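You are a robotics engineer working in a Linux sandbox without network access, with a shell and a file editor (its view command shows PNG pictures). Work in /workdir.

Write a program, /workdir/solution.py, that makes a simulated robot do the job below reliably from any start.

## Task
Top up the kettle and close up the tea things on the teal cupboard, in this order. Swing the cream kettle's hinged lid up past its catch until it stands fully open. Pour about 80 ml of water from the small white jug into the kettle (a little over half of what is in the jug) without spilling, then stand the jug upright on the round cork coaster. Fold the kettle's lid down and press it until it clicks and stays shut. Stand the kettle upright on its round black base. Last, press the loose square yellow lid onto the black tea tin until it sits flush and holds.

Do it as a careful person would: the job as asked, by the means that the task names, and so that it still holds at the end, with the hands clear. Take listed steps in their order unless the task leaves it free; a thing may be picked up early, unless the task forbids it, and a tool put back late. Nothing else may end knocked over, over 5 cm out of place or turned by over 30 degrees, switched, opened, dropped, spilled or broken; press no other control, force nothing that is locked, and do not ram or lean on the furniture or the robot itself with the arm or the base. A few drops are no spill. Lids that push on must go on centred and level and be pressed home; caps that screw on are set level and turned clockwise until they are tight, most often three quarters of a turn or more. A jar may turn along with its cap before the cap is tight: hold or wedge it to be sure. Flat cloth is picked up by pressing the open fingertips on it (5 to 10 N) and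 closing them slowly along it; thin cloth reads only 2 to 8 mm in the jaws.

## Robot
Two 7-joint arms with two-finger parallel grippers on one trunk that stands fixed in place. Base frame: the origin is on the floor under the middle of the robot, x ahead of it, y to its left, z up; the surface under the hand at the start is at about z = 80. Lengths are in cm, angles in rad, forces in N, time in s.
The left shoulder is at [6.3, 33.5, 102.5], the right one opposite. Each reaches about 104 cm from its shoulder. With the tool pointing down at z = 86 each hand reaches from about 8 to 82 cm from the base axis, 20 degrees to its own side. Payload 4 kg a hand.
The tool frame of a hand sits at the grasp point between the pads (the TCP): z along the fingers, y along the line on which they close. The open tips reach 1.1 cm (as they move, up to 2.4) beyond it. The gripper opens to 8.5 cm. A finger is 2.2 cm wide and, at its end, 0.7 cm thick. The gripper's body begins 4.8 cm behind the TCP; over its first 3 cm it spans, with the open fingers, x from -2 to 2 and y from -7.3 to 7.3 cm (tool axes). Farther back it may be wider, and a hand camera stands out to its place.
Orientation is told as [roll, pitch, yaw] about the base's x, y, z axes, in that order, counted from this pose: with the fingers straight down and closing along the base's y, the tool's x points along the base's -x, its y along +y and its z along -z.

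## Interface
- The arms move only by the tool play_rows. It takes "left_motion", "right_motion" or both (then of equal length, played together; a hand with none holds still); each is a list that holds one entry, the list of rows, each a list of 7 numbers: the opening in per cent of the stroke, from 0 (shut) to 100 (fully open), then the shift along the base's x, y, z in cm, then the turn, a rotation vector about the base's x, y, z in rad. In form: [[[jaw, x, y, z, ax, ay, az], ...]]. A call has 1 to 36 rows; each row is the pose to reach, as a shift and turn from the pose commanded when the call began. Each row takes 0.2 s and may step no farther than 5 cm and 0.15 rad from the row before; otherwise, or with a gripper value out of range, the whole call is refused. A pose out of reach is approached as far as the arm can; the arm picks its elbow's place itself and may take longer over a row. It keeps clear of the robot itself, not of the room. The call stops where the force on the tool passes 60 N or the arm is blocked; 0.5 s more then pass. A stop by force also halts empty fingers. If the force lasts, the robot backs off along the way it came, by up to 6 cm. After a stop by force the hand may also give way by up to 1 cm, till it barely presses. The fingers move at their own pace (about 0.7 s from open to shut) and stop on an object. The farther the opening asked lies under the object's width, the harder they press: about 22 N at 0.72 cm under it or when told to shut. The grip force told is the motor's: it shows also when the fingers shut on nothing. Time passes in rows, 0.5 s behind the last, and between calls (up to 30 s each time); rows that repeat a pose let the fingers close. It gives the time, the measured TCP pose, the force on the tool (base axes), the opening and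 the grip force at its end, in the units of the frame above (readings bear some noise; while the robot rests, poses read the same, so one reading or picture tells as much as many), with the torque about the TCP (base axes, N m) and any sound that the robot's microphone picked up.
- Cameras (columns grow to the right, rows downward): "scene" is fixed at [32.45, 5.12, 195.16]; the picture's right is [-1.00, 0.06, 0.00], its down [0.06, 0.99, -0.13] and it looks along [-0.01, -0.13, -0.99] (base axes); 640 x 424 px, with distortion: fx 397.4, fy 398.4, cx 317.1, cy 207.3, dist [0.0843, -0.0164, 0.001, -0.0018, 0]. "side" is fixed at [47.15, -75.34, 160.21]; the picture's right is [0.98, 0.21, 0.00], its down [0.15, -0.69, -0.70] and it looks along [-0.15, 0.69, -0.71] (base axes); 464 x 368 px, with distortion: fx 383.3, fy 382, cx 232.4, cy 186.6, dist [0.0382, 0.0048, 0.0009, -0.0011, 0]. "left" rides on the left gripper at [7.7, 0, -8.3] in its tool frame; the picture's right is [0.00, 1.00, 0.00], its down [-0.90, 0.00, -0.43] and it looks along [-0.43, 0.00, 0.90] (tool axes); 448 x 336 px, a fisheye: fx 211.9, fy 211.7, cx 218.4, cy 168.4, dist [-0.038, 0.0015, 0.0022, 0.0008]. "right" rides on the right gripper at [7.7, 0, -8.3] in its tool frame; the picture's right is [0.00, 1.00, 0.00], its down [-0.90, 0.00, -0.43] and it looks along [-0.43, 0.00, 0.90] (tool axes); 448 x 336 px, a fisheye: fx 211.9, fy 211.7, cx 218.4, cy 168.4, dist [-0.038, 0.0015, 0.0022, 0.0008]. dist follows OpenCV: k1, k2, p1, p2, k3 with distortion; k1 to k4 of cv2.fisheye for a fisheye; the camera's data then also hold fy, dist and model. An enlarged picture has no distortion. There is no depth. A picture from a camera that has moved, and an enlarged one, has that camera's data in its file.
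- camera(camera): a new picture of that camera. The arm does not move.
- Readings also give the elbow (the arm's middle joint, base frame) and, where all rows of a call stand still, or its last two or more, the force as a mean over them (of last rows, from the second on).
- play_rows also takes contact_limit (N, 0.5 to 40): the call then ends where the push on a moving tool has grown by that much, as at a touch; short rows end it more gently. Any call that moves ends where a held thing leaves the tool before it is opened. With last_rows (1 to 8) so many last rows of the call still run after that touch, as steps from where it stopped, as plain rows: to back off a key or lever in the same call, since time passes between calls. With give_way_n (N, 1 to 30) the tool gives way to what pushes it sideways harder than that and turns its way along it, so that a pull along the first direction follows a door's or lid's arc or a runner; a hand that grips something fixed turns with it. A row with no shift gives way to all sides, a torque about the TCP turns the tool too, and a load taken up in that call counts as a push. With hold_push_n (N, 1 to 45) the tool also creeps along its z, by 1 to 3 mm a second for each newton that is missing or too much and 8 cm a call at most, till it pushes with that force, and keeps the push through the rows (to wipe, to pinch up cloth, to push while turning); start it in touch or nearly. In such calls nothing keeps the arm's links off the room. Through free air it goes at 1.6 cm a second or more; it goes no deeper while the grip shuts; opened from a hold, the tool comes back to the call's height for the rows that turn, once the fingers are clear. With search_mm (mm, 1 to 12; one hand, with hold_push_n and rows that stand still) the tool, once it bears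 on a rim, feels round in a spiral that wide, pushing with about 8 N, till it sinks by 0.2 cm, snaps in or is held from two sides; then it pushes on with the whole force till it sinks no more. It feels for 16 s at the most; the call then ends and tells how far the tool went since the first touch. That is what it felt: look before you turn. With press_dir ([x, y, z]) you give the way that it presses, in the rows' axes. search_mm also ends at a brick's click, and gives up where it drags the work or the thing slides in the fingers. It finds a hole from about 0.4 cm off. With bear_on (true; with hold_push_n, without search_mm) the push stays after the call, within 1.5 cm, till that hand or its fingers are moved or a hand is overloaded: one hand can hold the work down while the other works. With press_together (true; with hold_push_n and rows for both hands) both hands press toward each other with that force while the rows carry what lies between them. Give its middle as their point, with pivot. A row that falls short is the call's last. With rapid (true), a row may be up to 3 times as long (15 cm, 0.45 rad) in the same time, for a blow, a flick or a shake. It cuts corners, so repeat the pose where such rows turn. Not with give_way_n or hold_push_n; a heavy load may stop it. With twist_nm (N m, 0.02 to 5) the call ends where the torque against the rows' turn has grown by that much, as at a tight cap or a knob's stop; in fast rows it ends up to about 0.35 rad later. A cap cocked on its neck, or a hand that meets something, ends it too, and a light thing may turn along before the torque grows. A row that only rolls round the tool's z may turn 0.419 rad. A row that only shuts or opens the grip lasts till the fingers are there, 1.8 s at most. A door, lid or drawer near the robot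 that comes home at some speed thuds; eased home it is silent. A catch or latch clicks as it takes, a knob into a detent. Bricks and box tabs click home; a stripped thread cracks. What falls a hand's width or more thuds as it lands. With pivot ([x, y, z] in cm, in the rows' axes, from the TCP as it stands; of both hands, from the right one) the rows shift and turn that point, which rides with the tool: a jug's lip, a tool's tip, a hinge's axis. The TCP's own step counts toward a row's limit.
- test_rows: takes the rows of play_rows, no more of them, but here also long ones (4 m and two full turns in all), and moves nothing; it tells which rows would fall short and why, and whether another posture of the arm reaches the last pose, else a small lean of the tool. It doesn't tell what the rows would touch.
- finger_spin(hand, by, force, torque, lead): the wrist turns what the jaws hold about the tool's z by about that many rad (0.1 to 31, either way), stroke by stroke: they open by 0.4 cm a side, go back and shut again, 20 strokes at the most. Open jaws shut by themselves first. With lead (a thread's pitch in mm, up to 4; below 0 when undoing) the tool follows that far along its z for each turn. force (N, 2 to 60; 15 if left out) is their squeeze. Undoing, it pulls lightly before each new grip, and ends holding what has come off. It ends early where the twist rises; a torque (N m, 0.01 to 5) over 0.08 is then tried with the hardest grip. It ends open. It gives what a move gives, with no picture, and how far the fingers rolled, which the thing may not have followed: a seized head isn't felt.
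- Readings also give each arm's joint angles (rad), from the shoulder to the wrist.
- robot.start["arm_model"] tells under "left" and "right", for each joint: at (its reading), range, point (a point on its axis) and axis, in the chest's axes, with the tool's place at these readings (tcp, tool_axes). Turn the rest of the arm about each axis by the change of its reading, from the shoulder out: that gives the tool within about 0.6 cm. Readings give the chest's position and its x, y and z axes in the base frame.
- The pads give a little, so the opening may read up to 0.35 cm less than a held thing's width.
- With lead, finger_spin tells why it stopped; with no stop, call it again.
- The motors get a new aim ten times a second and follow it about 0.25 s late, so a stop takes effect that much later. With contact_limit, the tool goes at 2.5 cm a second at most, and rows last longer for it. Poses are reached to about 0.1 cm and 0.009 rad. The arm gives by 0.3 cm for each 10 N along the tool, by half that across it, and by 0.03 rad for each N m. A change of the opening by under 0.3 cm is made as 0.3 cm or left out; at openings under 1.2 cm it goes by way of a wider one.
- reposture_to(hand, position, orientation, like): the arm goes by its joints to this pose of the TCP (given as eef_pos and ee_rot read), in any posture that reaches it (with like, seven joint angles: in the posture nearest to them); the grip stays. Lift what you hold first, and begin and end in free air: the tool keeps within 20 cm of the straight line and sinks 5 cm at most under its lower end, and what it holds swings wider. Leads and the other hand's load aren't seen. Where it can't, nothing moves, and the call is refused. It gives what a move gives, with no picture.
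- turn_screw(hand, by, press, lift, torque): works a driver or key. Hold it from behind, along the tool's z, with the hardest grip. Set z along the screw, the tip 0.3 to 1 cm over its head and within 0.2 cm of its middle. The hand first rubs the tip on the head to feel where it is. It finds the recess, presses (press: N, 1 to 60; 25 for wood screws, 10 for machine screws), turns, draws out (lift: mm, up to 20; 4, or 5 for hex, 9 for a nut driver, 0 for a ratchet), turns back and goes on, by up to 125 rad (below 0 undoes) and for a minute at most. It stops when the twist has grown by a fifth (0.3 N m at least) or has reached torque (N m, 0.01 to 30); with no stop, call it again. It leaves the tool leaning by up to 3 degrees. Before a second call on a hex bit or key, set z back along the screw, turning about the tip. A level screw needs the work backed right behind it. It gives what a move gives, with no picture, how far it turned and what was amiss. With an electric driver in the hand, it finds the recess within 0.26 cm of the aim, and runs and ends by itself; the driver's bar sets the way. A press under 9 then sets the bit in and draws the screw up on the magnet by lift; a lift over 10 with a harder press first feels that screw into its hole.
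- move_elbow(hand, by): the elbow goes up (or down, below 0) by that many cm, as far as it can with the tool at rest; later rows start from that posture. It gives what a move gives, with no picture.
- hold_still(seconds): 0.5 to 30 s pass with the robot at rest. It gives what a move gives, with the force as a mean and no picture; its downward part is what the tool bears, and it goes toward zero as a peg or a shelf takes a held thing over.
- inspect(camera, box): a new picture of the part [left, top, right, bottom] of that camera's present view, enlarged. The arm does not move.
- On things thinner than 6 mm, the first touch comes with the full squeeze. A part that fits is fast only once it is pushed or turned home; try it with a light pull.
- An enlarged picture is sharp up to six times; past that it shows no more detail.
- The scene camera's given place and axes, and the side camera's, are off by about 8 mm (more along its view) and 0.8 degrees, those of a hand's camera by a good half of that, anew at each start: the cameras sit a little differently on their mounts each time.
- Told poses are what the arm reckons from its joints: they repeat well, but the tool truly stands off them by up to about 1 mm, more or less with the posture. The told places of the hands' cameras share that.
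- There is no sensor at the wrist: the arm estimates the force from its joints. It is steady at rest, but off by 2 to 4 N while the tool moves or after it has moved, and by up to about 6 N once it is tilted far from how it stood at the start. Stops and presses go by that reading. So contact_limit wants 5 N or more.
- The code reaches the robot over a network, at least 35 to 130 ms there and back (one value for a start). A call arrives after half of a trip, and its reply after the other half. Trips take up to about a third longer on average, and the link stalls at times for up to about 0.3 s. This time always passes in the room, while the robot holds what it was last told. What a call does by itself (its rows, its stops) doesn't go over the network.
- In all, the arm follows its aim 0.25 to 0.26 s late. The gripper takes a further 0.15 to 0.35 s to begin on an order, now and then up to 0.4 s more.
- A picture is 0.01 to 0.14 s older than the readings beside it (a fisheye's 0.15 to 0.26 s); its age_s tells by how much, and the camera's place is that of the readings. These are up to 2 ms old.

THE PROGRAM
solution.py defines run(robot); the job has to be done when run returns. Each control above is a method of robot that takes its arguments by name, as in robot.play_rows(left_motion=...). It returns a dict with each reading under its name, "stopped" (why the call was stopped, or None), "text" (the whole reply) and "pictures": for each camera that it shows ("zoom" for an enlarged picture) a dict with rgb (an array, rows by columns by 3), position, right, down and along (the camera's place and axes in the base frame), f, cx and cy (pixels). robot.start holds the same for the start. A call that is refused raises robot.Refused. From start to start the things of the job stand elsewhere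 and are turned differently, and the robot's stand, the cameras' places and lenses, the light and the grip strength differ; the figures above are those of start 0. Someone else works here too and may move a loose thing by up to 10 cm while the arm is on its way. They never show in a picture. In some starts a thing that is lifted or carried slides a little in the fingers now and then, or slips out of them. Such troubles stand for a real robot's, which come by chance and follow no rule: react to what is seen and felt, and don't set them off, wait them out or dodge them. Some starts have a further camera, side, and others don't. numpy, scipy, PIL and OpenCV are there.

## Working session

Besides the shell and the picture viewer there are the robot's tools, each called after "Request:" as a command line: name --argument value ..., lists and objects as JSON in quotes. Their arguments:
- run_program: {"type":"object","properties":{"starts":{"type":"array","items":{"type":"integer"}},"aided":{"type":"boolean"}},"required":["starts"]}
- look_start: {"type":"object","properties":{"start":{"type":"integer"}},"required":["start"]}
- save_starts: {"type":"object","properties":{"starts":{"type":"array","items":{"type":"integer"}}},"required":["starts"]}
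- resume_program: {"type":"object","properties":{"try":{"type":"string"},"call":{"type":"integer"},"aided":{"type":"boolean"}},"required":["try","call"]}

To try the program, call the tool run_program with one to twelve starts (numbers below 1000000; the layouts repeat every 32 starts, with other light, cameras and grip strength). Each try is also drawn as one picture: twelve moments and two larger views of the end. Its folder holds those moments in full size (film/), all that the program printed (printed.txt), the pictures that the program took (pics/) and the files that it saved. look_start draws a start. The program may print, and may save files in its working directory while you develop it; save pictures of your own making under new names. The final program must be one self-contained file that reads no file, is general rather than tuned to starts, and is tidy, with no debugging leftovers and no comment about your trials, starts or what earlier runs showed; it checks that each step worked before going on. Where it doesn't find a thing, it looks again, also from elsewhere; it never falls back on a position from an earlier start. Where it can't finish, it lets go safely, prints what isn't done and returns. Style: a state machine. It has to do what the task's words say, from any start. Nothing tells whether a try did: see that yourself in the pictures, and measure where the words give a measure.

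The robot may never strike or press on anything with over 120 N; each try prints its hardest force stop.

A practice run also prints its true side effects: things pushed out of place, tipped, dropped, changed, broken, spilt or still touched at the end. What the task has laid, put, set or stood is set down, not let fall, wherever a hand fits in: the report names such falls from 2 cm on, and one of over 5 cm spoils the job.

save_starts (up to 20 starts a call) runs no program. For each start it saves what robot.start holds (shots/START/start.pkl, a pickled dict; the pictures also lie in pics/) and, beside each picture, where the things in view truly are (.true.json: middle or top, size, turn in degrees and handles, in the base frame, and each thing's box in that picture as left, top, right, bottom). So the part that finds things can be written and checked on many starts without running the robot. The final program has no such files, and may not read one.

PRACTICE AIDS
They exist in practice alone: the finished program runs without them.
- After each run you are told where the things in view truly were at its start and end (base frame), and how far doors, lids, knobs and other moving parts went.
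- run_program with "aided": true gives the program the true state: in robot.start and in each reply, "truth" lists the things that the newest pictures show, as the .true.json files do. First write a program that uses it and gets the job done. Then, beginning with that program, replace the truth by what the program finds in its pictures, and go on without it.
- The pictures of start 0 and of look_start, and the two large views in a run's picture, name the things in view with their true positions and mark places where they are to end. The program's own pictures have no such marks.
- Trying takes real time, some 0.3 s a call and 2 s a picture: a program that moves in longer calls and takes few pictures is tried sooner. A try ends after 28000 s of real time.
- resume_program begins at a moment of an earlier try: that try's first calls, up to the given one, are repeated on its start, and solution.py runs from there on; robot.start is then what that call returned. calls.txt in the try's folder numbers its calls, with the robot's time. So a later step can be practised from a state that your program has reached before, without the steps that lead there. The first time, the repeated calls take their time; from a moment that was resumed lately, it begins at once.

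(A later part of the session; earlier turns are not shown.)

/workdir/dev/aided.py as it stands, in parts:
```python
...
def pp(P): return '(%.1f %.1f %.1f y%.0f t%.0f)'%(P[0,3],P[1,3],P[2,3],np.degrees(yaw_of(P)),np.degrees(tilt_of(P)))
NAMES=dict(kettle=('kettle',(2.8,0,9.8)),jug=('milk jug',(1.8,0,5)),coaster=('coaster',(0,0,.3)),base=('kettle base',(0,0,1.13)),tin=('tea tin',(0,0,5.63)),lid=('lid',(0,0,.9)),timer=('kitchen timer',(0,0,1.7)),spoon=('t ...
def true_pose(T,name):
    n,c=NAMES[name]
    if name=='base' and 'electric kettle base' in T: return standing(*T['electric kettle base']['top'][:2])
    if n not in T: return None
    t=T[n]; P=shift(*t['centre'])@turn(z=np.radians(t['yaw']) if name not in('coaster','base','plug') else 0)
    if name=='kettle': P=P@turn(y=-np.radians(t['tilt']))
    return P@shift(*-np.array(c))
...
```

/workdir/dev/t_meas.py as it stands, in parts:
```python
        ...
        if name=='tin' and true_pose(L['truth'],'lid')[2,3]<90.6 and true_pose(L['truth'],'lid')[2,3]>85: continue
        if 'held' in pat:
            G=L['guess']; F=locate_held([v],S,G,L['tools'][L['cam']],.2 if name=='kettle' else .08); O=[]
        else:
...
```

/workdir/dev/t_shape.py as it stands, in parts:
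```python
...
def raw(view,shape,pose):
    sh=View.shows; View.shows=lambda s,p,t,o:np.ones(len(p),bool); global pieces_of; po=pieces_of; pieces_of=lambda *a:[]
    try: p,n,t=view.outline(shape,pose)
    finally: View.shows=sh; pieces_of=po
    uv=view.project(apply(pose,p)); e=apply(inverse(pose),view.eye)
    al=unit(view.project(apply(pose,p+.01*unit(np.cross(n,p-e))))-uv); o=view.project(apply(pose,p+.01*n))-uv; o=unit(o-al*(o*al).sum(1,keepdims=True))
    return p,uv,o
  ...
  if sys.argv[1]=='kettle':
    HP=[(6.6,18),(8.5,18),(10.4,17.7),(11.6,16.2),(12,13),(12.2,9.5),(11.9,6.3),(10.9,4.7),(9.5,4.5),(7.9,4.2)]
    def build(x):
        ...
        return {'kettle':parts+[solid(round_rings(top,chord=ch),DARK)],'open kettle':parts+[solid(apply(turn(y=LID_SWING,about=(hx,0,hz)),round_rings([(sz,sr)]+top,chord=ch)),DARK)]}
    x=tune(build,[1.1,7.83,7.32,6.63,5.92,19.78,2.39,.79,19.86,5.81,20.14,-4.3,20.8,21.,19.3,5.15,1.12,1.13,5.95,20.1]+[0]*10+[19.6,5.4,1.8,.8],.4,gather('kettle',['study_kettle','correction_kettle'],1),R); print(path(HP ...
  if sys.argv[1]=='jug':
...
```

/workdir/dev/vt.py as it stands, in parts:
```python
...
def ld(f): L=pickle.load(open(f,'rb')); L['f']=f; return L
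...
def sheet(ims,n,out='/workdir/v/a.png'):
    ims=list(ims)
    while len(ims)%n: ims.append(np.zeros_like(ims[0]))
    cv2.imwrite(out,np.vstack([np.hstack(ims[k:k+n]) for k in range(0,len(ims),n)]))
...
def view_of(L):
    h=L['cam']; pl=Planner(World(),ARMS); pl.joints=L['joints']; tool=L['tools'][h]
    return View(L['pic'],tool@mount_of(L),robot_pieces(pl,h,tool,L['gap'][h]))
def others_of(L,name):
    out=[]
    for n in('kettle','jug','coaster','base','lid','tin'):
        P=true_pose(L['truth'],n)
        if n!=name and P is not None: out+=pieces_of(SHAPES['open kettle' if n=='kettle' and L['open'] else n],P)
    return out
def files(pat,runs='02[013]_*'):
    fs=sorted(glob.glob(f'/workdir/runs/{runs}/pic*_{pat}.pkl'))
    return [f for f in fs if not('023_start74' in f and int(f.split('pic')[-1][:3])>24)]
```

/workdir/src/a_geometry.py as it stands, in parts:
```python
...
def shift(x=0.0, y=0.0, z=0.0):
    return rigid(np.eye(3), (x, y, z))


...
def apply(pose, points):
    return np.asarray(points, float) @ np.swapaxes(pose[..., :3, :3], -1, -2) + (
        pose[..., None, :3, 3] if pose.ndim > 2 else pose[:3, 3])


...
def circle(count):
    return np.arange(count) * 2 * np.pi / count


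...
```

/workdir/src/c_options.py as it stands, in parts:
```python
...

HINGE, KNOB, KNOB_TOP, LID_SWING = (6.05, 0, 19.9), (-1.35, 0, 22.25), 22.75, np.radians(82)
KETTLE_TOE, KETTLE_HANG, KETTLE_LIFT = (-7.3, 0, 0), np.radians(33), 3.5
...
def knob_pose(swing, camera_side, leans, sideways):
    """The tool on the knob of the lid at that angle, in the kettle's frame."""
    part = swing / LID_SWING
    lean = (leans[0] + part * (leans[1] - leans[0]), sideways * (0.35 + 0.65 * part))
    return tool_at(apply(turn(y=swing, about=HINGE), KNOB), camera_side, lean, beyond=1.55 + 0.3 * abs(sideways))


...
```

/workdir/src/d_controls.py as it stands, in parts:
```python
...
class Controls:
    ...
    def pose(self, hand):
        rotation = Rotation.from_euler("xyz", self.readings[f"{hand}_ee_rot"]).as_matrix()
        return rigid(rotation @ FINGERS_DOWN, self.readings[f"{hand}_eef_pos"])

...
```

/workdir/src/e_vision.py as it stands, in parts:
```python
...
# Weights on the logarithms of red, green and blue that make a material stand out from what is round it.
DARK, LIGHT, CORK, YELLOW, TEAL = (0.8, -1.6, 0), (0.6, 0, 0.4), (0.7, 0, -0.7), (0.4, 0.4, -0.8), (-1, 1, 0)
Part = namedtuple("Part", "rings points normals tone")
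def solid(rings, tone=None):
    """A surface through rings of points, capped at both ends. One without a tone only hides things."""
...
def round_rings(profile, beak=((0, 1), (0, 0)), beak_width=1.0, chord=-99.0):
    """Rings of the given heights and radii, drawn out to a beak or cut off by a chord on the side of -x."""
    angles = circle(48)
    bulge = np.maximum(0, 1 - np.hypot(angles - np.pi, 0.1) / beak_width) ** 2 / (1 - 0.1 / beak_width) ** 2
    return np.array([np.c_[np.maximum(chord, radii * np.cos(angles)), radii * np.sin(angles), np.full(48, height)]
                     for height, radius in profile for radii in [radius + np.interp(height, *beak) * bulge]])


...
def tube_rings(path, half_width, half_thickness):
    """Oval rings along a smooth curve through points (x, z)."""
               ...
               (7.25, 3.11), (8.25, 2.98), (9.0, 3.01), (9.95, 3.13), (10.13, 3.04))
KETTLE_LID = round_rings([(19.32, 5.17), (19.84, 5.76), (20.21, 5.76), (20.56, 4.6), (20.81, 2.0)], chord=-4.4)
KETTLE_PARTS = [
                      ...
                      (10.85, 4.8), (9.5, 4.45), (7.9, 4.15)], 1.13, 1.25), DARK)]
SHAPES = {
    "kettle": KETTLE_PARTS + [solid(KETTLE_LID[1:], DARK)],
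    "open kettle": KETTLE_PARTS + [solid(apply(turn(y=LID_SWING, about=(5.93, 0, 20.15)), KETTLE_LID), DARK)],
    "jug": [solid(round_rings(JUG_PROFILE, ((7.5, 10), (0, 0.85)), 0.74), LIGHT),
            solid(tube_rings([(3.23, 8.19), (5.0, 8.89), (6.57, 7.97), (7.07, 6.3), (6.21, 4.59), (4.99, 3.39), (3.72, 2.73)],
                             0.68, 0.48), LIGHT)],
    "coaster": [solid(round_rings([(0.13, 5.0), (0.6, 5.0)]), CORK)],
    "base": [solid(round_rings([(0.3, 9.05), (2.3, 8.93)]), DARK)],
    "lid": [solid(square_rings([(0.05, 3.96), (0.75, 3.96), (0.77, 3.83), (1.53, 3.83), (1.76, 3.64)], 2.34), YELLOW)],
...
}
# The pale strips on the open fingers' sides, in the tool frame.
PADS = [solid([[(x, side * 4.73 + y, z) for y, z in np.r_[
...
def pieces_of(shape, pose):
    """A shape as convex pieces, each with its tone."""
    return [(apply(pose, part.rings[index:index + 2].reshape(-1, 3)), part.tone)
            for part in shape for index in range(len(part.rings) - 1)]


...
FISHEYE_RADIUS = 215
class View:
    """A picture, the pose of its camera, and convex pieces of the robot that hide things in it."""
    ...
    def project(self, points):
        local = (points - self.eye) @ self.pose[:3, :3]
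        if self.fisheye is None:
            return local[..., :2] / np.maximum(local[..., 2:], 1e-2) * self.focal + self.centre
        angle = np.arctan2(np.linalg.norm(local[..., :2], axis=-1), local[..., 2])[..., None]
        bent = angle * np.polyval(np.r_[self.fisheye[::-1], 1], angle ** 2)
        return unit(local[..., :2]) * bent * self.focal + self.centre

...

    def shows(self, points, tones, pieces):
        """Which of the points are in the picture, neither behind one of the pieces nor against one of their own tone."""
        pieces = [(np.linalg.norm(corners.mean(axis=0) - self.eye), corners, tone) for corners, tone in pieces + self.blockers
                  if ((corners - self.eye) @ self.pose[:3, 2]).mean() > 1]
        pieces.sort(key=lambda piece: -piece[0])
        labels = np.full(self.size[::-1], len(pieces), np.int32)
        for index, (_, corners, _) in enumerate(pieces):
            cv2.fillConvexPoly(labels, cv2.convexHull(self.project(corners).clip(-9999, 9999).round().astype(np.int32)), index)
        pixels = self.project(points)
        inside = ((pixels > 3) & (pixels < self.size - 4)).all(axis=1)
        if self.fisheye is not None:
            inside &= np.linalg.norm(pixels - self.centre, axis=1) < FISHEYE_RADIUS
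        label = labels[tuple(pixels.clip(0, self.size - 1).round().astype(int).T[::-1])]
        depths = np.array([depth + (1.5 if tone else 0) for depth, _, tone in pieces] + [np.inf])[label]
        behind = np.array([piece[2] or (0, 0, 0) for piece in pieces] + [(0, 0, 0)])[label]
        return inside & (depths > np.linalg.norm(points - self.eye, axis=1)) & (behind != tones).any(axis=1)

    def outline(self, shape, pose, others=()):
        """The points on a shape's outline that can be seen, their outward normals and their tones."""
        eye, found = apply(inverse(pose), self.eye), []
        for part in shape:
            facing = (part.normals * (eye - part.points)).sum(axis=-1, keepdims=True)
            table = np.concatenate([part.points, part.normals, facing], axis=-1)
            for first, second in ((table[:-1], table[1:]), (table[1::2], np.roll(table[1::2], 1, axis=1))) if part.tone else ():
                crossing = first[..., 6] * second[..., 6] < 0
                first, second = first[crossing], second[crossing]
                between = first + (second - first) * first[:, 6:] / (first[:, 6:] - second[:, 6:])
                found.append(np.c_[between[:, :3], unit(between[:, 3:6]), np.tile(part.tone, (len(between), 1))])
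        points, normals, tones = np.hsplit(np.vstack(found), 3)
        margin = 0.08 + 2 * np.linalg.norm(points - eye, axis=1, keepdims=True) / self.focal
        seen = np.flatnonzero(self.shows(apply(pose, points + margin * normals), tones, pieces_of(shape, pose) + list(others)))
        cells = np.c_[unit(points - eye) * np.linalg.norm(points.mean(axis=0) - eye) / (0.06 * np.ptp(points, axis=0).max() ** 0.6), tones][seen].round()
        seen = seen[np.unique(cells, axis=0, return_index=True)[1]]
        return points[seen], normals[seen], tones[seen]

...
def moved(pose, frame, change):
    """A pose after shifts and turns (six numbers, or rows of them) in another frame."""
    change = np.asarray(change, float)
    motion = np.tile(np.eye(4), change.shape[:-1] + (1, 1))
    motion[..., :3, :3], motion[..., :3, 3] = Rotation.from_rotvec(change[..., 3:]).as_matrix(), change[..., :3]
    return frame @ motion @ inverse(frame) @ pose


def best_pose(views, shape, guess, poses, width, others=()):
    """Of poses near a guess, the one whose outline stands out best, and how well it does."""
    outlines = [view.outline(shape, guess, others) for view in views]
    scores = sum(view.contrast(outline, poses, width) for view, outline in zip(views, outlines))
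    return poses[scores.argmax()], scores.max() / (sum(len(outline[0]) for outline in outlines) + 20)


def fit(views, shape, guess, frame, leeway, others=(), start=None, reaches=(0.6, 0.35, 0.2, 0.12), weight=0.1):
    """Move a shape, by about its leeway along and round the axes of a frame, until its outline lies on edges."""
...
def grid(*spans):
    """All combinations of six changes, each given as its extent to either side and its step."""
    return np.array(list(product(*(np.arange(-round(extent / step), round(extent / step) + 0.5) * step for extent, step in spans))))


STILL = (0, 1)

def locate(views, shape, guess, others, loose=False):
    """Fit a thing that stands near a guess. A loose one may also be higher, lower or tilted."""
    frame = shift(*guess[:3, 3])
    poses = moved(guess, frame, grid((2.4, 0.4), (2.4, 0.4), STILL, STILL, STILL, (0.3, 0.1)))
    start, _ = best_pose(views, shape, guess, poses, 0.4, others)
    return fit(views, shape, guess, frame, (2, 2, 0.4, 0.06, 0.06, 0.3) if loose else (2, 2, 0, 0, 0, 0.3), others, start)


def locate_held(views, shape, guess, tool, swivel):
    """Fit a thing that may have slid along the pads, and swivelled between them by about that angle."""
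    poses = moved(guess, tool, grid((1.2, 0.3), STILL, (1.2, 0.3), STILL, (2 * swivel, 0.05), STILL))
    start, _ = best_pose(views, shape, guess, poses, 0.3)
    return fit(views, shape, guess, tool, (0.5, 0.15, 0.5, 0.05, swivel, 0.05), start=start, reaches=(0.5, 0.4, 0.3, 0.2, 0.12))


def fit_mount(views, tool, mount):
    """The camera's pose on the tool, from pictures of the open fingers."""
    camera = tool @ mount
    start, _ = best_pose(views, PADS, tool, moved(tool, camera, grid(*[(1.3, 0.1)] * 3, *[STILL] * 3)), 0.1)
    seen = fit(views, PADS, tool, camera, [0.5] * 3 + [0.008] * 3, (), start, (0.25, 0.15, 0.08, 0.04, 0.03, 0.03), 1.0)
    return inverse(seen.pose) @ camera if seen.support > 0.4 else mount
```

View /workdir/v/a.png

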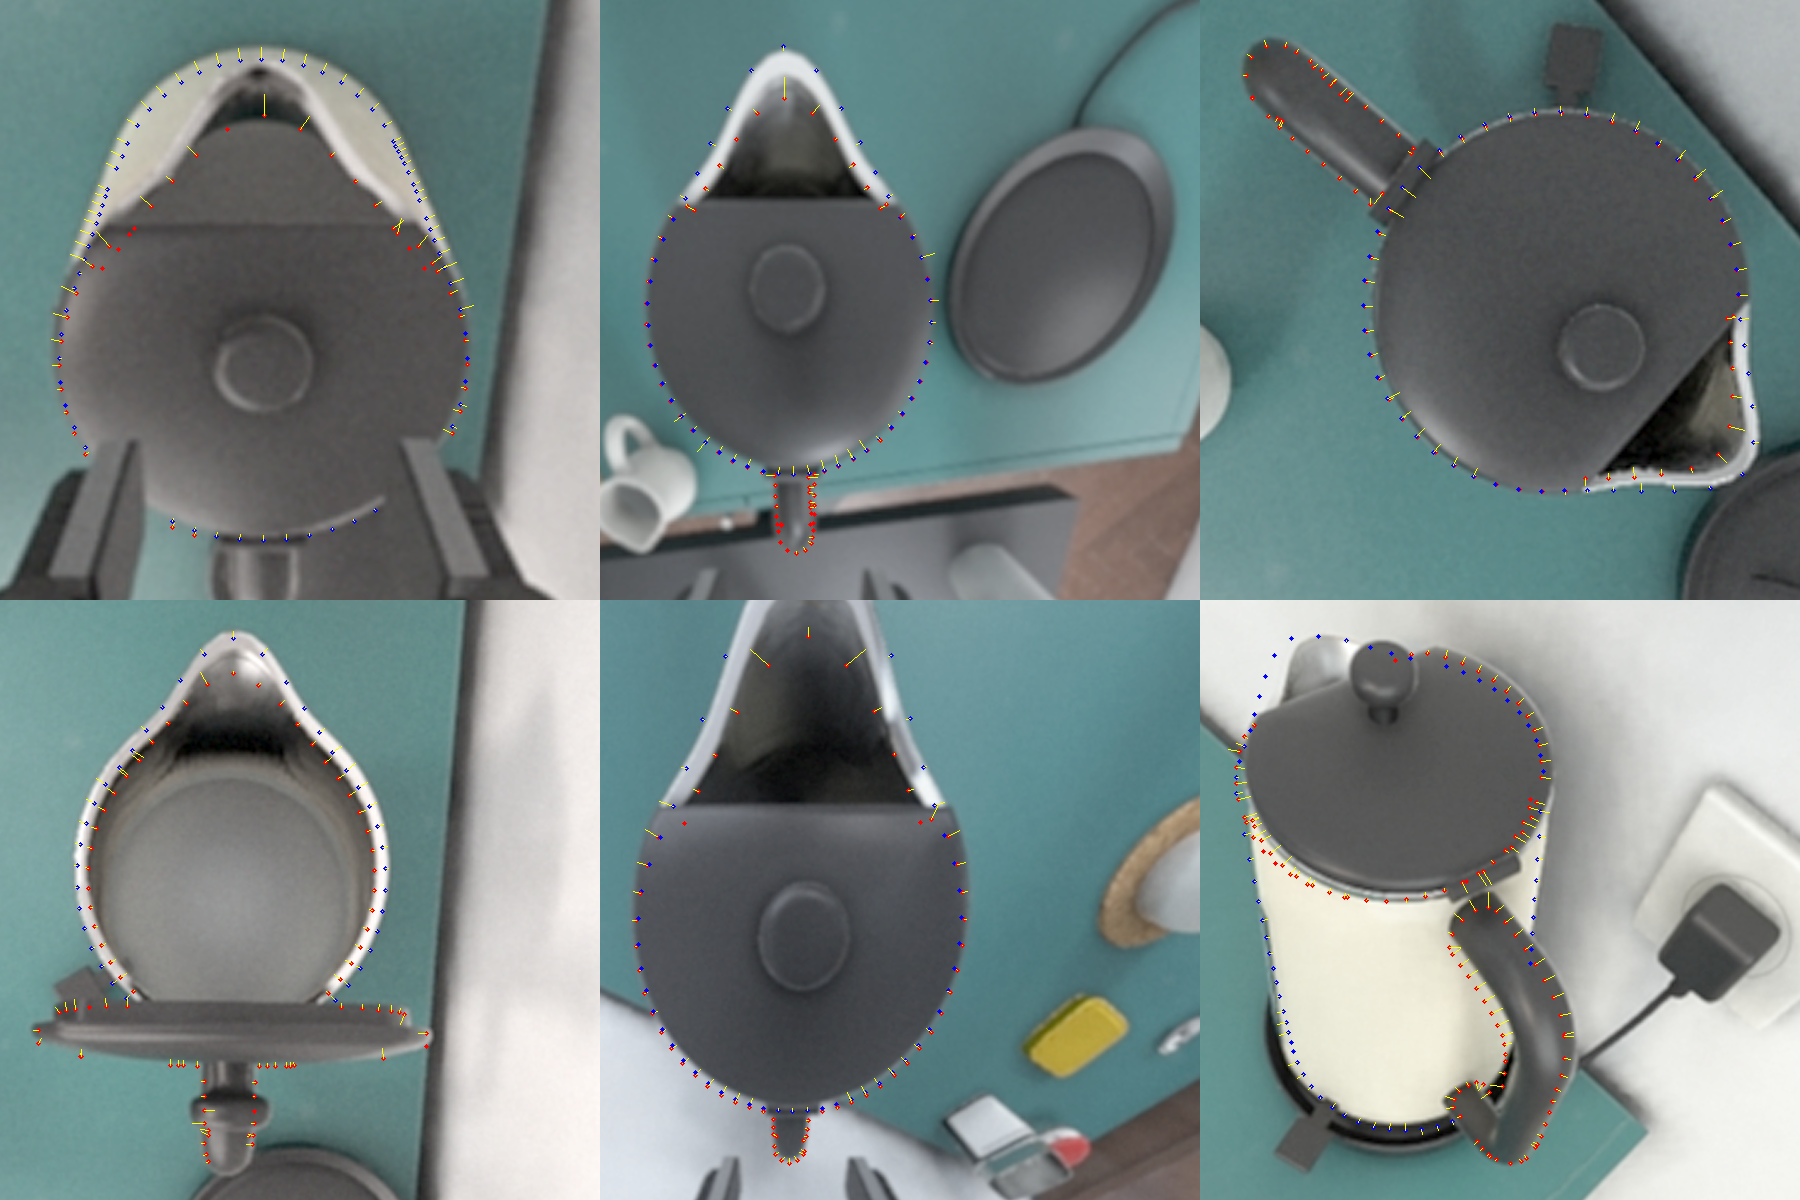

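```bash
cd /workdir; sed -i "s/kettle=('kettle',(2.8,0,9.8))/kettle=('kettle',(3.1,0,9.8))/" dev/aided.py; python - <<'E'
s=open('/workdir/src/e_vision.py').read()
a=s.index('    def shows('); b=s.index('    def outline(')
s=s[:a]+'''    def cover(self, pixels, pieces):
        """The distance and the tone of the nearest piece at each pixel."""
        pieces = [(np.linalg.norm(corners.mean(axis=0) - self.eye), corners, tone) for corners, tone in pieces + self.blockers
                  if ((corners - self.eye) @ self.pose[:3, 2]).mean() > 1]
        pieces.sort(key=lambda piece: -piece[0])
        labels = np.full(self.size[::-1], len(pieces), np.int32)
        for index, (_, corners, _) in enumerate(pieces):
            cv2.fillConvexPoly(labels, cv2.convexHull(self.project(corners).clip(-9999, 9999).round().astype(np.int32)), index)
        columns, rows = np.moveaxis(pixels.clip(0, self.size - 1).round().astype(int), -1, 0)
        table = np.array([(depth + 1.5, *tone) if tone else (depth, 0, 0, 0) for depth, _, tone in pieces] + [(np.inf, 0, 0, 0)])
        return table[labels[rows, columns], 0], table[labels[rows, columns], 1:]

    def frames(self, pixels):
        inside = ((pixels > 3) & (pixels < self.size - 4)).all(axis=-1)
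        return inside if self.fisheye is None else inside & (np.linalg.norm(pixels - self.centre, axis=-1) < FISHEYE_RADIUS)

'''+s[b:]
a=s.index('        margin = 0.08'); b=s.index('        cells = ')
s=s[:a]+'''        distances = np.linalg.norm(points - eye, axis=1)
        margins = (0.08 + 2 * distances / self.focal)[:, None] * normals
        pixels = self.project(apply(pose, [points + margins, points - margins]))
        depths, (outer, inner) = self.cover(pixels, pieces_of(shape, pose) + list(others))
        seen = np.flatnonzero(self.frames(pixels[0]) & (depths[0] > distances) & (outer != tones).any(axis=1)
                              & ((inner == tones).all(axis=1) | np.isinf(depths[1])))
'''+s[b:]
open('/workdir/src/e_vision.py','w').write(s)
s=open('/workdir/dev/t_shape.py').read()
s=s.replace("sh=View.shows; View.shows=lambda s,p,t,o:np.ones(len(p),bool);","sh=View.cover,View.frames,np.unique; View.cover=lambda s,p,o:(np.full(p.shape[:2],np.inf),np.zeros(p.shape[:2]+(3,))); View.frames=lambda s,p:np.ones(len(p),bool); np.unique=lambda c,**k:(0,np.arange(len(c)));").replace("View.shows=sh;","View.cover,View.frames,np.unique=sh;")
s=s.replace("[1.1,7.83,7.32,6.63,5.92,19.78,2.39,.79,19.86,5.81,20.14,-4.3,20.8,21.,19.3,5.15,1.12,1.13,5.95,20.1]","[1.1,7.83,7.32,6.63,5.95,19.78,2.1,.75,19.86,5.85,20.2,-4.1,20.7,21.,19.3,5.2,1.12,1.2,6.15,20.]").replace("[(6.6,18),(8.5,18),(10.4,17.7),(11.6,16.2),(12,13),(12.2,9.5),(11.9,6.3),(10.9,4.7),(9.5,4.5),(7.9,4.2)]","[(6.8,18),(8.7,18),(10.6,17.7),(11.75,16.2),(12.1,13),(12.4,9.5),(12.2,6.3),(11.1,4.8),(9.7,4.5),(8,4.2)]").replace("[19.6,5.4,1.8,.8]","[19.6,5.55,1.9,.75]")
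open('/workdir/dev/t_shape.py','w').write(s)
E
python dev/t_shape.py kettle | tail -3
```

```text
0.15 1 0.763 [ 1.58  7.92  7.38  6.66  5.99 19.67  2.18  0.67 19.8   5.83 20.07 -4.29 20.42 20.71 19.19  5.11  1.13  1.28  6.11 19.9   0.18  0.02  0.09  0.03 -0.    0.12  0.09  0.15 -0.04 -0.03 19.29  5.58  2.1
  0.66]
[[6.8, 17.815192709279387], [8.698112528964934, 17.976092033555847], [10.554653402699232, 17.623162710129254], [11.722388464665032, 16.191187807871817], [12.10119526782834, 13.000115958819167], [12.277146095222289, 9.498166359630183], [12.11573210116606, 6.323308142230664], [11.012611497880243, 4.921372919610773], [9.707224592409187, 4.462672939219199], [8.004642795351703, 4.173690826340353]]
```

```bash
cd /workdir; python - <<'E'
s=open('/workdir/src/e_vision.py').read()
a=s.index('KETTLE_LID = '); b=s.index('SHAPES = {')
s=s[:a]+'''KETTLE_LID = round_rings([(19.2, 5.1), (19.8, 5.83), (20.07, 5.83), (20.42, 4.6), (20.7, 2.0)], chord=-4.3)
KETTLE_PARTS = [
    solid(round_rings([(height, np.interp(height, (1.6, 7.6, 19.7), (7.92, 7.38, 5.98))) for height in np.linspace(1.6, 19.7, 16)],
                      ((15.5, 19.7), (0, 2.18)), 0.67), LIGHT),
    solid(round_rings([(19.3, 5.58), (19.32, 5.58)], ((0, 1), (2.1, 2.1)), 0.66), DARK),
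    solid(tube_rings([(6.8, 17.8), (8.7, 18.0), (10.55, 17.6), (11.7, 16.2), (12.1, 13), (12.3, 9.5), (12.1, 6.3),
                      (11.0, 4.9), (9.7, 4.45), (8.0, 4.2)], 1.13, 1.28), DARK)]
'''+s[b:]
s=s.replace("about=(5.93, 0, 20.15)","about=HINGE")
open('/workdir/src/e_vision.py','w').write(s)
E
sed -i 's/HINGE, KNOB, KNOB_TOP, LID_SWING = (6.05, 0, 19.9)/HINGE, KNOB, KNOB_TOP, LID_SWING = (6.1, 0, 19.9)/' src/c_options.py
export OMP_NUM_THREADS=1; python dev/t_meas.py study_kettle correction_kettle held_kettle
cat > /tmp/t.py <<'E'
exec(open('/workdir/dev/vt.py').read())
ims=[]
fs=[f for f in files('study_kettle')]
for f in fs[:3]+[f for f in fs if 81<true_pose(ld(f)['truth'],'kettle')[2,3]<81.7][:7]:
    L=ld(f)
    if L['open']: continue
    v=view_of(L); P=true_pose(L['truth'],'kettle'); P=locate([v],SHAPES['kettle'],P,others_of(L,'kettle')).pose
    g=np.arange(-3,3,.025); X,Y=np.meshgrid(g-1.35,g); uv=v.project(apply(P,np.stack([X,Y,X*0+22.3],-1))).astype(np.float32)
    im=cv2.remap(L['pic']['rgb'],uv,None,cv2.INTER_CUBIC)[...,::-1]; im=(255*(im/255.)**.6).astype(np.uint8).copy(); cv2.circle(im,(120,120),48,(0,0,255),1); ims.append(im)
sheet(ims,len(ims),'/workdir/v/b.png')
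E
python /tmp/t.py
```

```text
study_kettle       n100 xy,z,yaw,tilt med [0.09 0.   0.22 0.  ] p90 [0.18 0.05 0.58 0.43] max [1.07 0.32 2.03 5.82] sup [0.32 0.78 0.87] cnt 74.0 neg [0.1  0.19 0.92] 0.04s
correction_kettle  n 42 xy,z,yaw,tilt med [0.16 0.   0.48 0.  ] p90 [0.26 0.1  1.63 1.28] max [0.73 0.28 7.71 6.  ] sup [0.18 0.63 0.83] cnt 29.0 neg [0.11 0.23 0.82] 0.04s
held_kettle        n 43 xy,z,yaw,tilt med [0.14 0.11 0.28 0.55] p90 [0.4  0.26 0.62 3.12] max [0.9  0.66 0.84 5.42] sup [0.56 0.67 0.76] cnt 23.0 neg  0.03s
9
```

View /workdir/v/a.png

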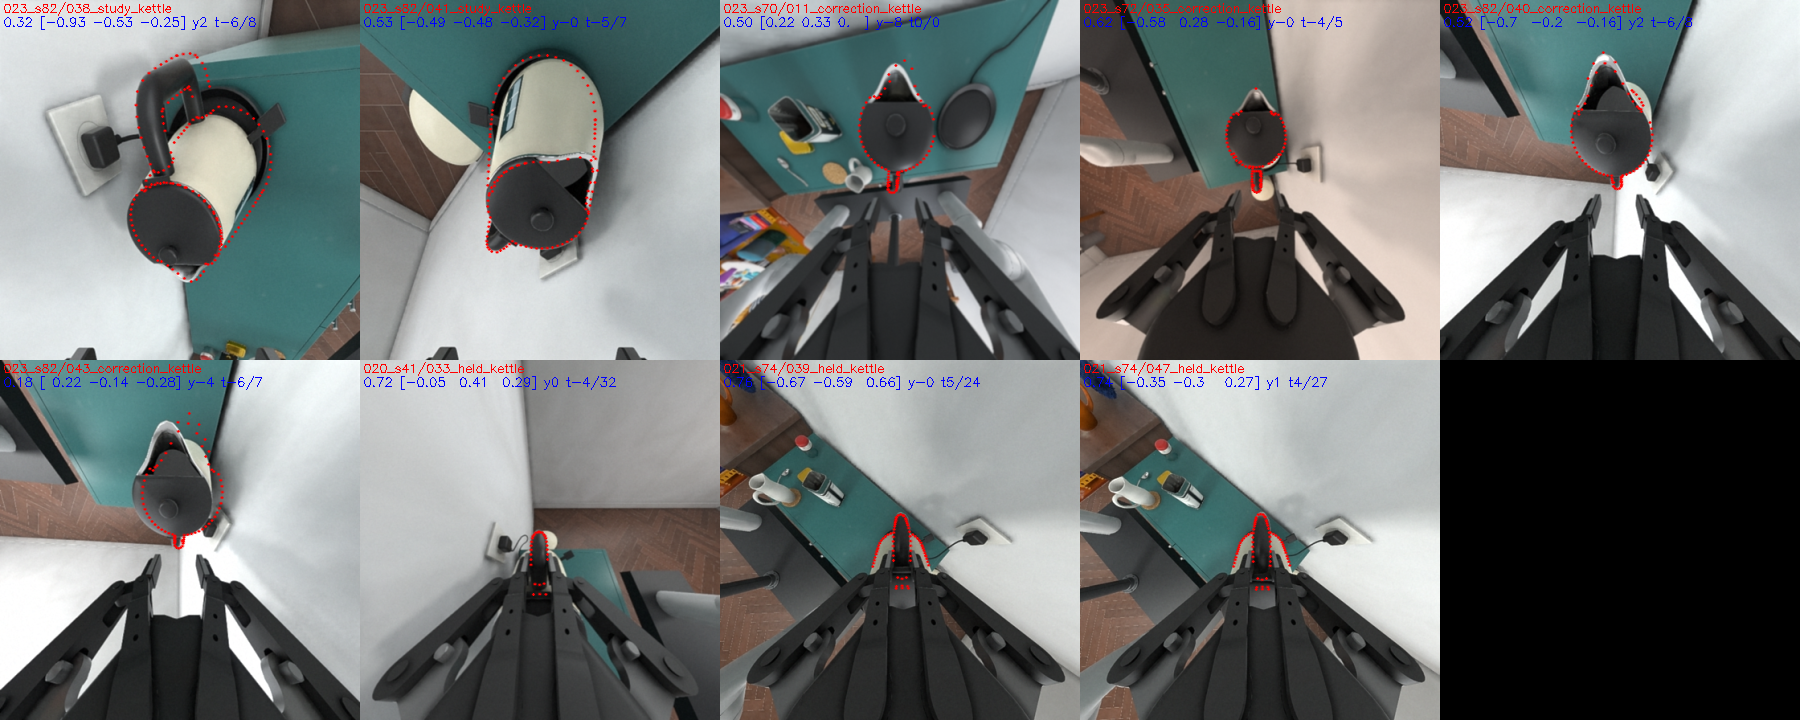

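View /workdir/v/b.png

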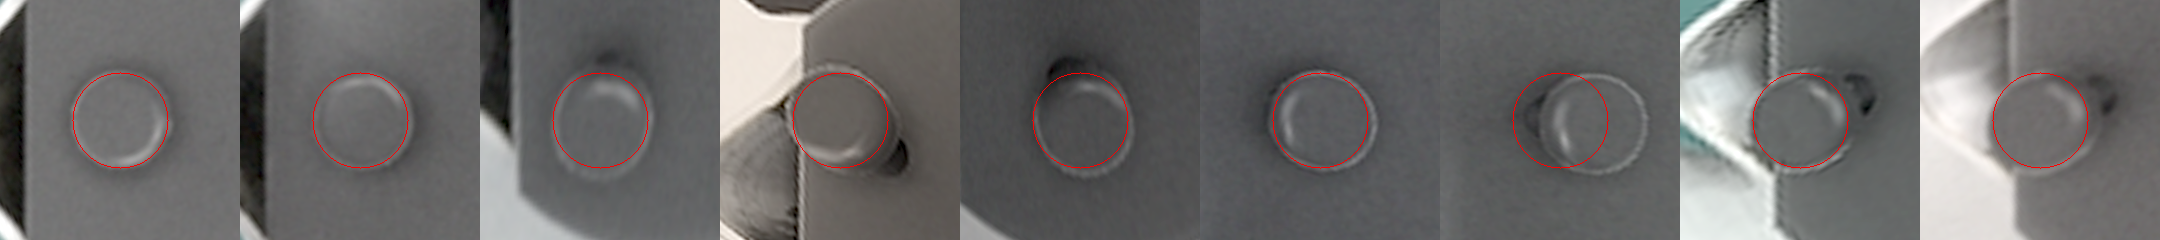

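```bash
cd /workdir; python - <<'E'
s=open('/workdir/src/e_vision.py').read()
a=s.index('def locate('); b=s.index('def locate_held(')
s=s[:a]+'''def locate(views, shape, guess, others, loose=False):
    """Fit a thing that stands near a guess. A loose one may also be higher, lower or tilted."""
    top = shift(z=shape[0].rings[..., 2].max())
    grids = [(0.4, grid((2.4, 0.4), (2.4, 0.4), STILL, STILL, STILL, (0.3, 0.1))),
             (0.2, grid((0.6, 0.2), (0.6, 0.2), STILL, STILL, STILL, (0.2, 0.04)))]
    if loose:
        grids.insert(1, (0.4, grid((0.8, 0.4), (0.8, 0.4), STILL, (0.16, 0.04), (0.16, 0.04), STILL)))
    start = guess
    for width, changes in grids:
        start, _ = best_pose(views, shape, start, moved(start, shift(*(start @ top)[:3, 3]), changes), width, others)
    leeway = (2, 2, 0.5, 0.07, 0.07, 0.3) if loose else (2, 2, 0, 0, 0, 0.3)
    return fit(views, shape, guess, shift(*(guess @ top)[:3, 3]), leeway, others, start, (0.5, 0.35, 0.2, 0.12))


'''+s[b:]
open('/workdir/src/e_vision.py','w').write(s)
E
export OMP_NUM_THREADS=1; TH=.3 python dev/t_meas.py study_kettle correction_kettle | head -2;  TH=.3 python dev/t_meas.py study_jug correction_jug reach_jug held_jug study_coaster centre_jug_coaster study_base centre_kettle_base
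```

```text
study_kettle       n100 xy,z,yaw,tilt med [0.09 0.   0.24 0.  ] p90 [0.16 0.05 0.55 0.41] max [0.25 0.17 1.69 1.26] sup [0.71 0.78 0.88] cnt 74.0 neg [0.11 0.27 0.93] 0.05s
correction_kettle  n 42 xy,z,yaw,tilt med [0.14 0.   0.53 0.  ] p90 [0.26 0.04 1.71 0.33] max [0.85 0.37 6.88 7.74] sup [0.17 0.68 0.84] cnt 31.0 neg [0.13 0.24 0.89] 0.04s
study_jug          n 67 xy,z,yaw,tilt med [0.11 0.   0.28 0.  ] p90 [0.17 0.   0.53 0.  ] max [0.22 0.   0.69 0.  ] sup [0.79 0.86 0.91] cnt 75.0 neg [0.13 0.25 0.92] 0.04s
correction_jug     n 18 xy,z,yaw,tilt med [0.09 0.   0.3  0.  ] p90 [0.15 0.   0.53 0.  ] max [0.17 0.   0.69 0.  ] sup [0.88 0.92 0.97] cnt 76.0 neg [0.12 0.6  1.  ] 0.05s
reach_jug          n 19 xy,z,yaw,tilt med [0.1  0.   0.44 0.  ] p90 [0.17 0.   0.62 0.  ] max [0.26 0.   0.7  0.  ] sup [0.82 0.88 0.96] cnt 74.0 neg [0.12 0.2  0.9 ] 0.04s
held_jug           n110 xy,z,yaw,tilt med [0.09 0.06 0.29 0.37] p90 [0.18 0.11 0.71 0.88] max [0.27 0.23 5.14 7.7 ] sup [0.36 0.79 0.93] cnt 50.0 neg  0.03s
study_coaster      n 22 xy,z,yaw,tilt med [0.11 0.   0.   0.  ] p90 [0.15 0.   0.   0.  ] max [0.2 0.  0.  0. ] sup [1. 1. 1.] cnt 48.0 neg [0.04 0.11 1.  ] 0.03s
centre_jug_coaster n  8 xy,z,yaw,tilt med [0.13 0.   0.   0.  ] p90 [0.17 0.   0.   0.  ] max [0.17 0.   0.   0.  ] sup [0.97 0.97 1.  ] cnt 24.0 neg [0.   0.08 0.98] 0.03s
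study_base         n 23 xy,z,yaw,tilt med [0.21 0.   0.   0.  ] p90 [0.32 0.   0.   2.  ] max [3.71 0.   0.   2.  ] sup [0.   0.1  0.77] cnt 0.0 neg [0.04 0.11 0.66] 0.03s
centre_kettle_base n 13 xy,z,yaw,tilt med [0.76 0.   0.   2.  ] p90 [0.99 0.   0.   2.  ] max [1.02 0.   0.   2.  ] sup [0.18 0.54 0.8 ] cnt 14.0 neg [0.09 0.3  0.38] 0.03s
21
```

View /workdir/v/a.png

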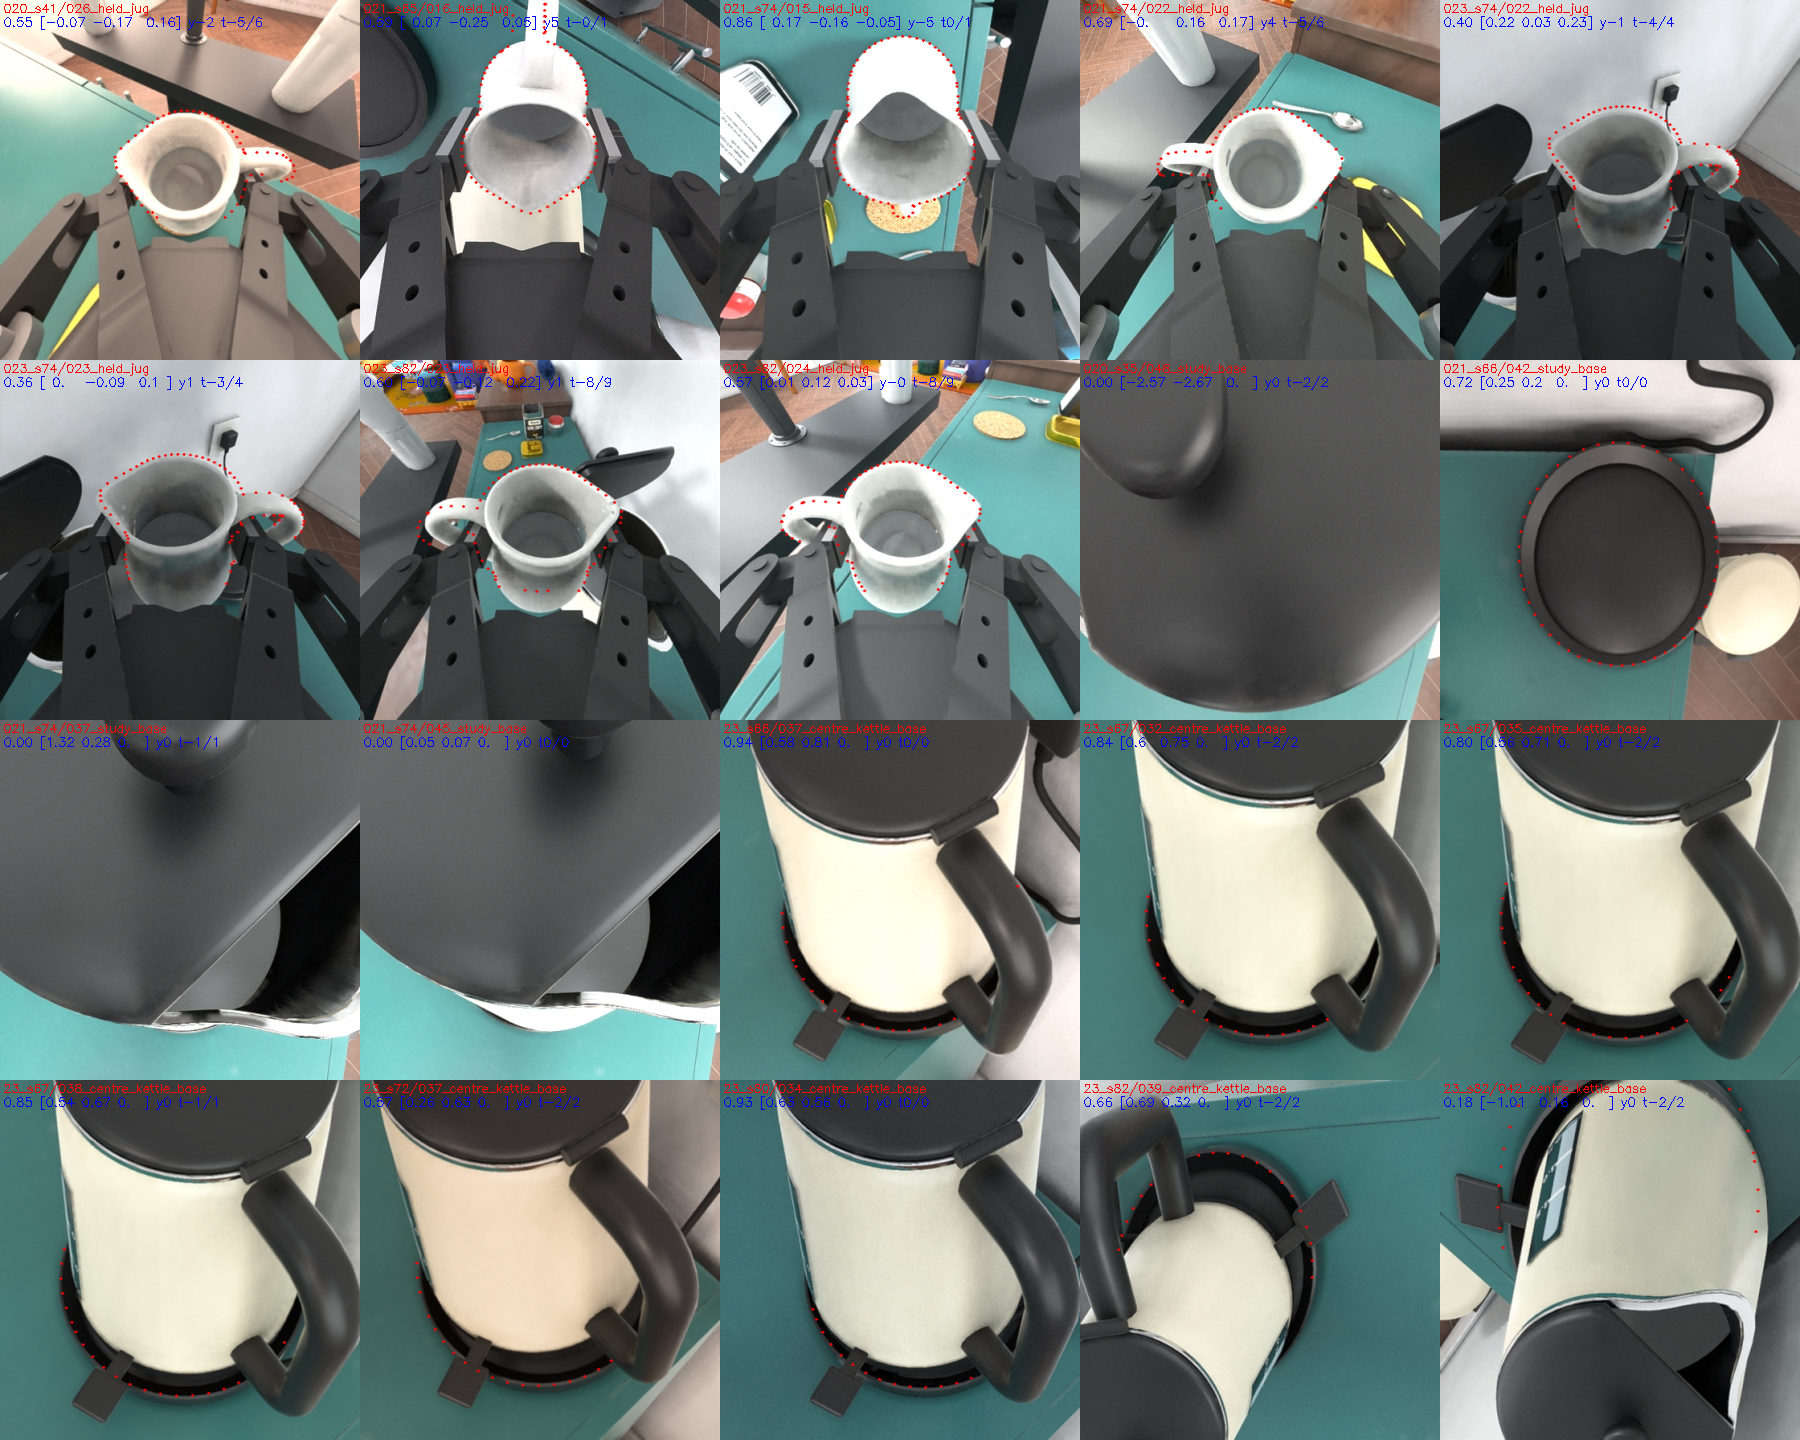

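```bash
cd /workdir; python - <<'E'
s=open('/workdir/src/e_vision.py').read()
s=s.replace("DARK, LIGHT, CORK, YELLOW, TEAL = (0.8, -1.6, 0), (0.6, 0, 0.4), (0.7, 0, -0.7), (0.4, 0.4, -0.8), (-1, 1, 0)","DARK, LIGHT, GREY, CORK, YELLOW = (0.8, -1.6, 0), (0.6, 0, 0.4), (1.1, -1.25, 0), (0.7, 0, -0.7), (0.4, 0.4, -0.8)")
s=s.replace("(2.3, 8.93)]), DARK)","(2.3, 8.93)]), GREY)")
s=s.replace('''# The pale strips''','''SHAPES["held jug"] = SHAPES["jug"] + [solid(round_rings([(9.75, 2.72), (9.77, 2.72)], ((0, 1), (0.7, 0.7)), 0.74), DARK)]
# The pale strips''')
a=s.index('def locate_held('); b=s.index('def fit_mount(')
s=s[:a]+'''def locate_held(views, shape, guess, tool, swivel, rock):
    """Fit a thing that may have slid along the pads, swivelled between them and rocked, by about those angles."""
    changes = grid((0.9, 0.3), STILL, (0.9, 0.3), (1.6 * rock, 0.05), (1.6 * swivel, 0.05), (1.6 * rock, 0.05))
    start, _ = best_pose(views, shape, guess, moved(guess, tool, changes), 0.25)
    return fit(views, shape, guess, tool, (0.4, 0.15, 0.4, rock, swivel, rock), (), start, (0.4, 0.3, 0.2, 0.12))


'''+s[b:]
open('/workdir/src/e_vision.py','w').write(s)
s=open('/workdir/dev/t_meas.py').read()
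s=s.replace("F=locate_held([v],S,G,L['tools'][L['cam']],.2 if name=='kettle' else .08)","S=SHAPES['held jug'] if name=='jug' and not os.environ.get('PLAIN') else S; F=locate_held([v],S,G,L['tools'][L['cam']],*dict(kettle=(.22,.015),jug=(.1,.09),lid=(.08,.015))[name])")
s=s.replace("        if 'held' in pat:","        if pat=='study_base' and true_pose(L['truth'],'kettle')[2,3]>81: continue\n        if 'held' in pat:")
open('/workdir/dev/t_meas.py','w').write(s)
E
export OMP_NUM_THREADS=1; PLAIN=1 TH=.3 python dev/t_meas.py held_jug;  TH=.3 python dev/t_meas.py held_jug held_kettle study_base centre_kettle_base
```

```text
held_jug           n110 xy,z,yaw,tilt med [0.08 0.06 0.29 0.39] p90 [0.18 0.11 0.68 0.9 ] max [0.26 0.58 5.13 5.71] sup [0.41 0.82 0.94] cnt 49.0 neg  0.13s
5
held_jug           n110 xy,z,yaw,tilt med [0.08 0.06 0.25 0.4 ] p90 [0.18 0.11 0.67 0.82] max [0.26 0.63 5.13 6.16] sup [0.33 0.81 0.93] cnt 49.0 neg  0.14s
held_kettle        n 43 xy,z,yaw,tilt med [0.14 0.12 0.21 0.53] p90 [0.4  0.25 0.45 3.3 ] max [0.88 0.66 0.64 5.71] sup [0.53 0.61 0.75] cnt 23.0 neg  0.02s
study_base         n 19 xy,z,yaw,tilt med [0.14 0.   0.   0.  ] p90 [0.24 0.   0.   2.  ] max [0.26 0.   0.   2.  ] sup [0.41 0.44 0.54] cnt 48.0 neg [0.03 0.05 0.42] 0.03s
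centre_kettle_base n 13 xy,z,yaw,tilt med [0.51 0.   0.   2.  ] p90 [0.65 0.   0.   2.  ] max [0.95 0.   0.   2.  ] sup [0.53 0.6  0.72] cnt 9.0 neg [0.02 0.12 0.17] 0.03s
27
```

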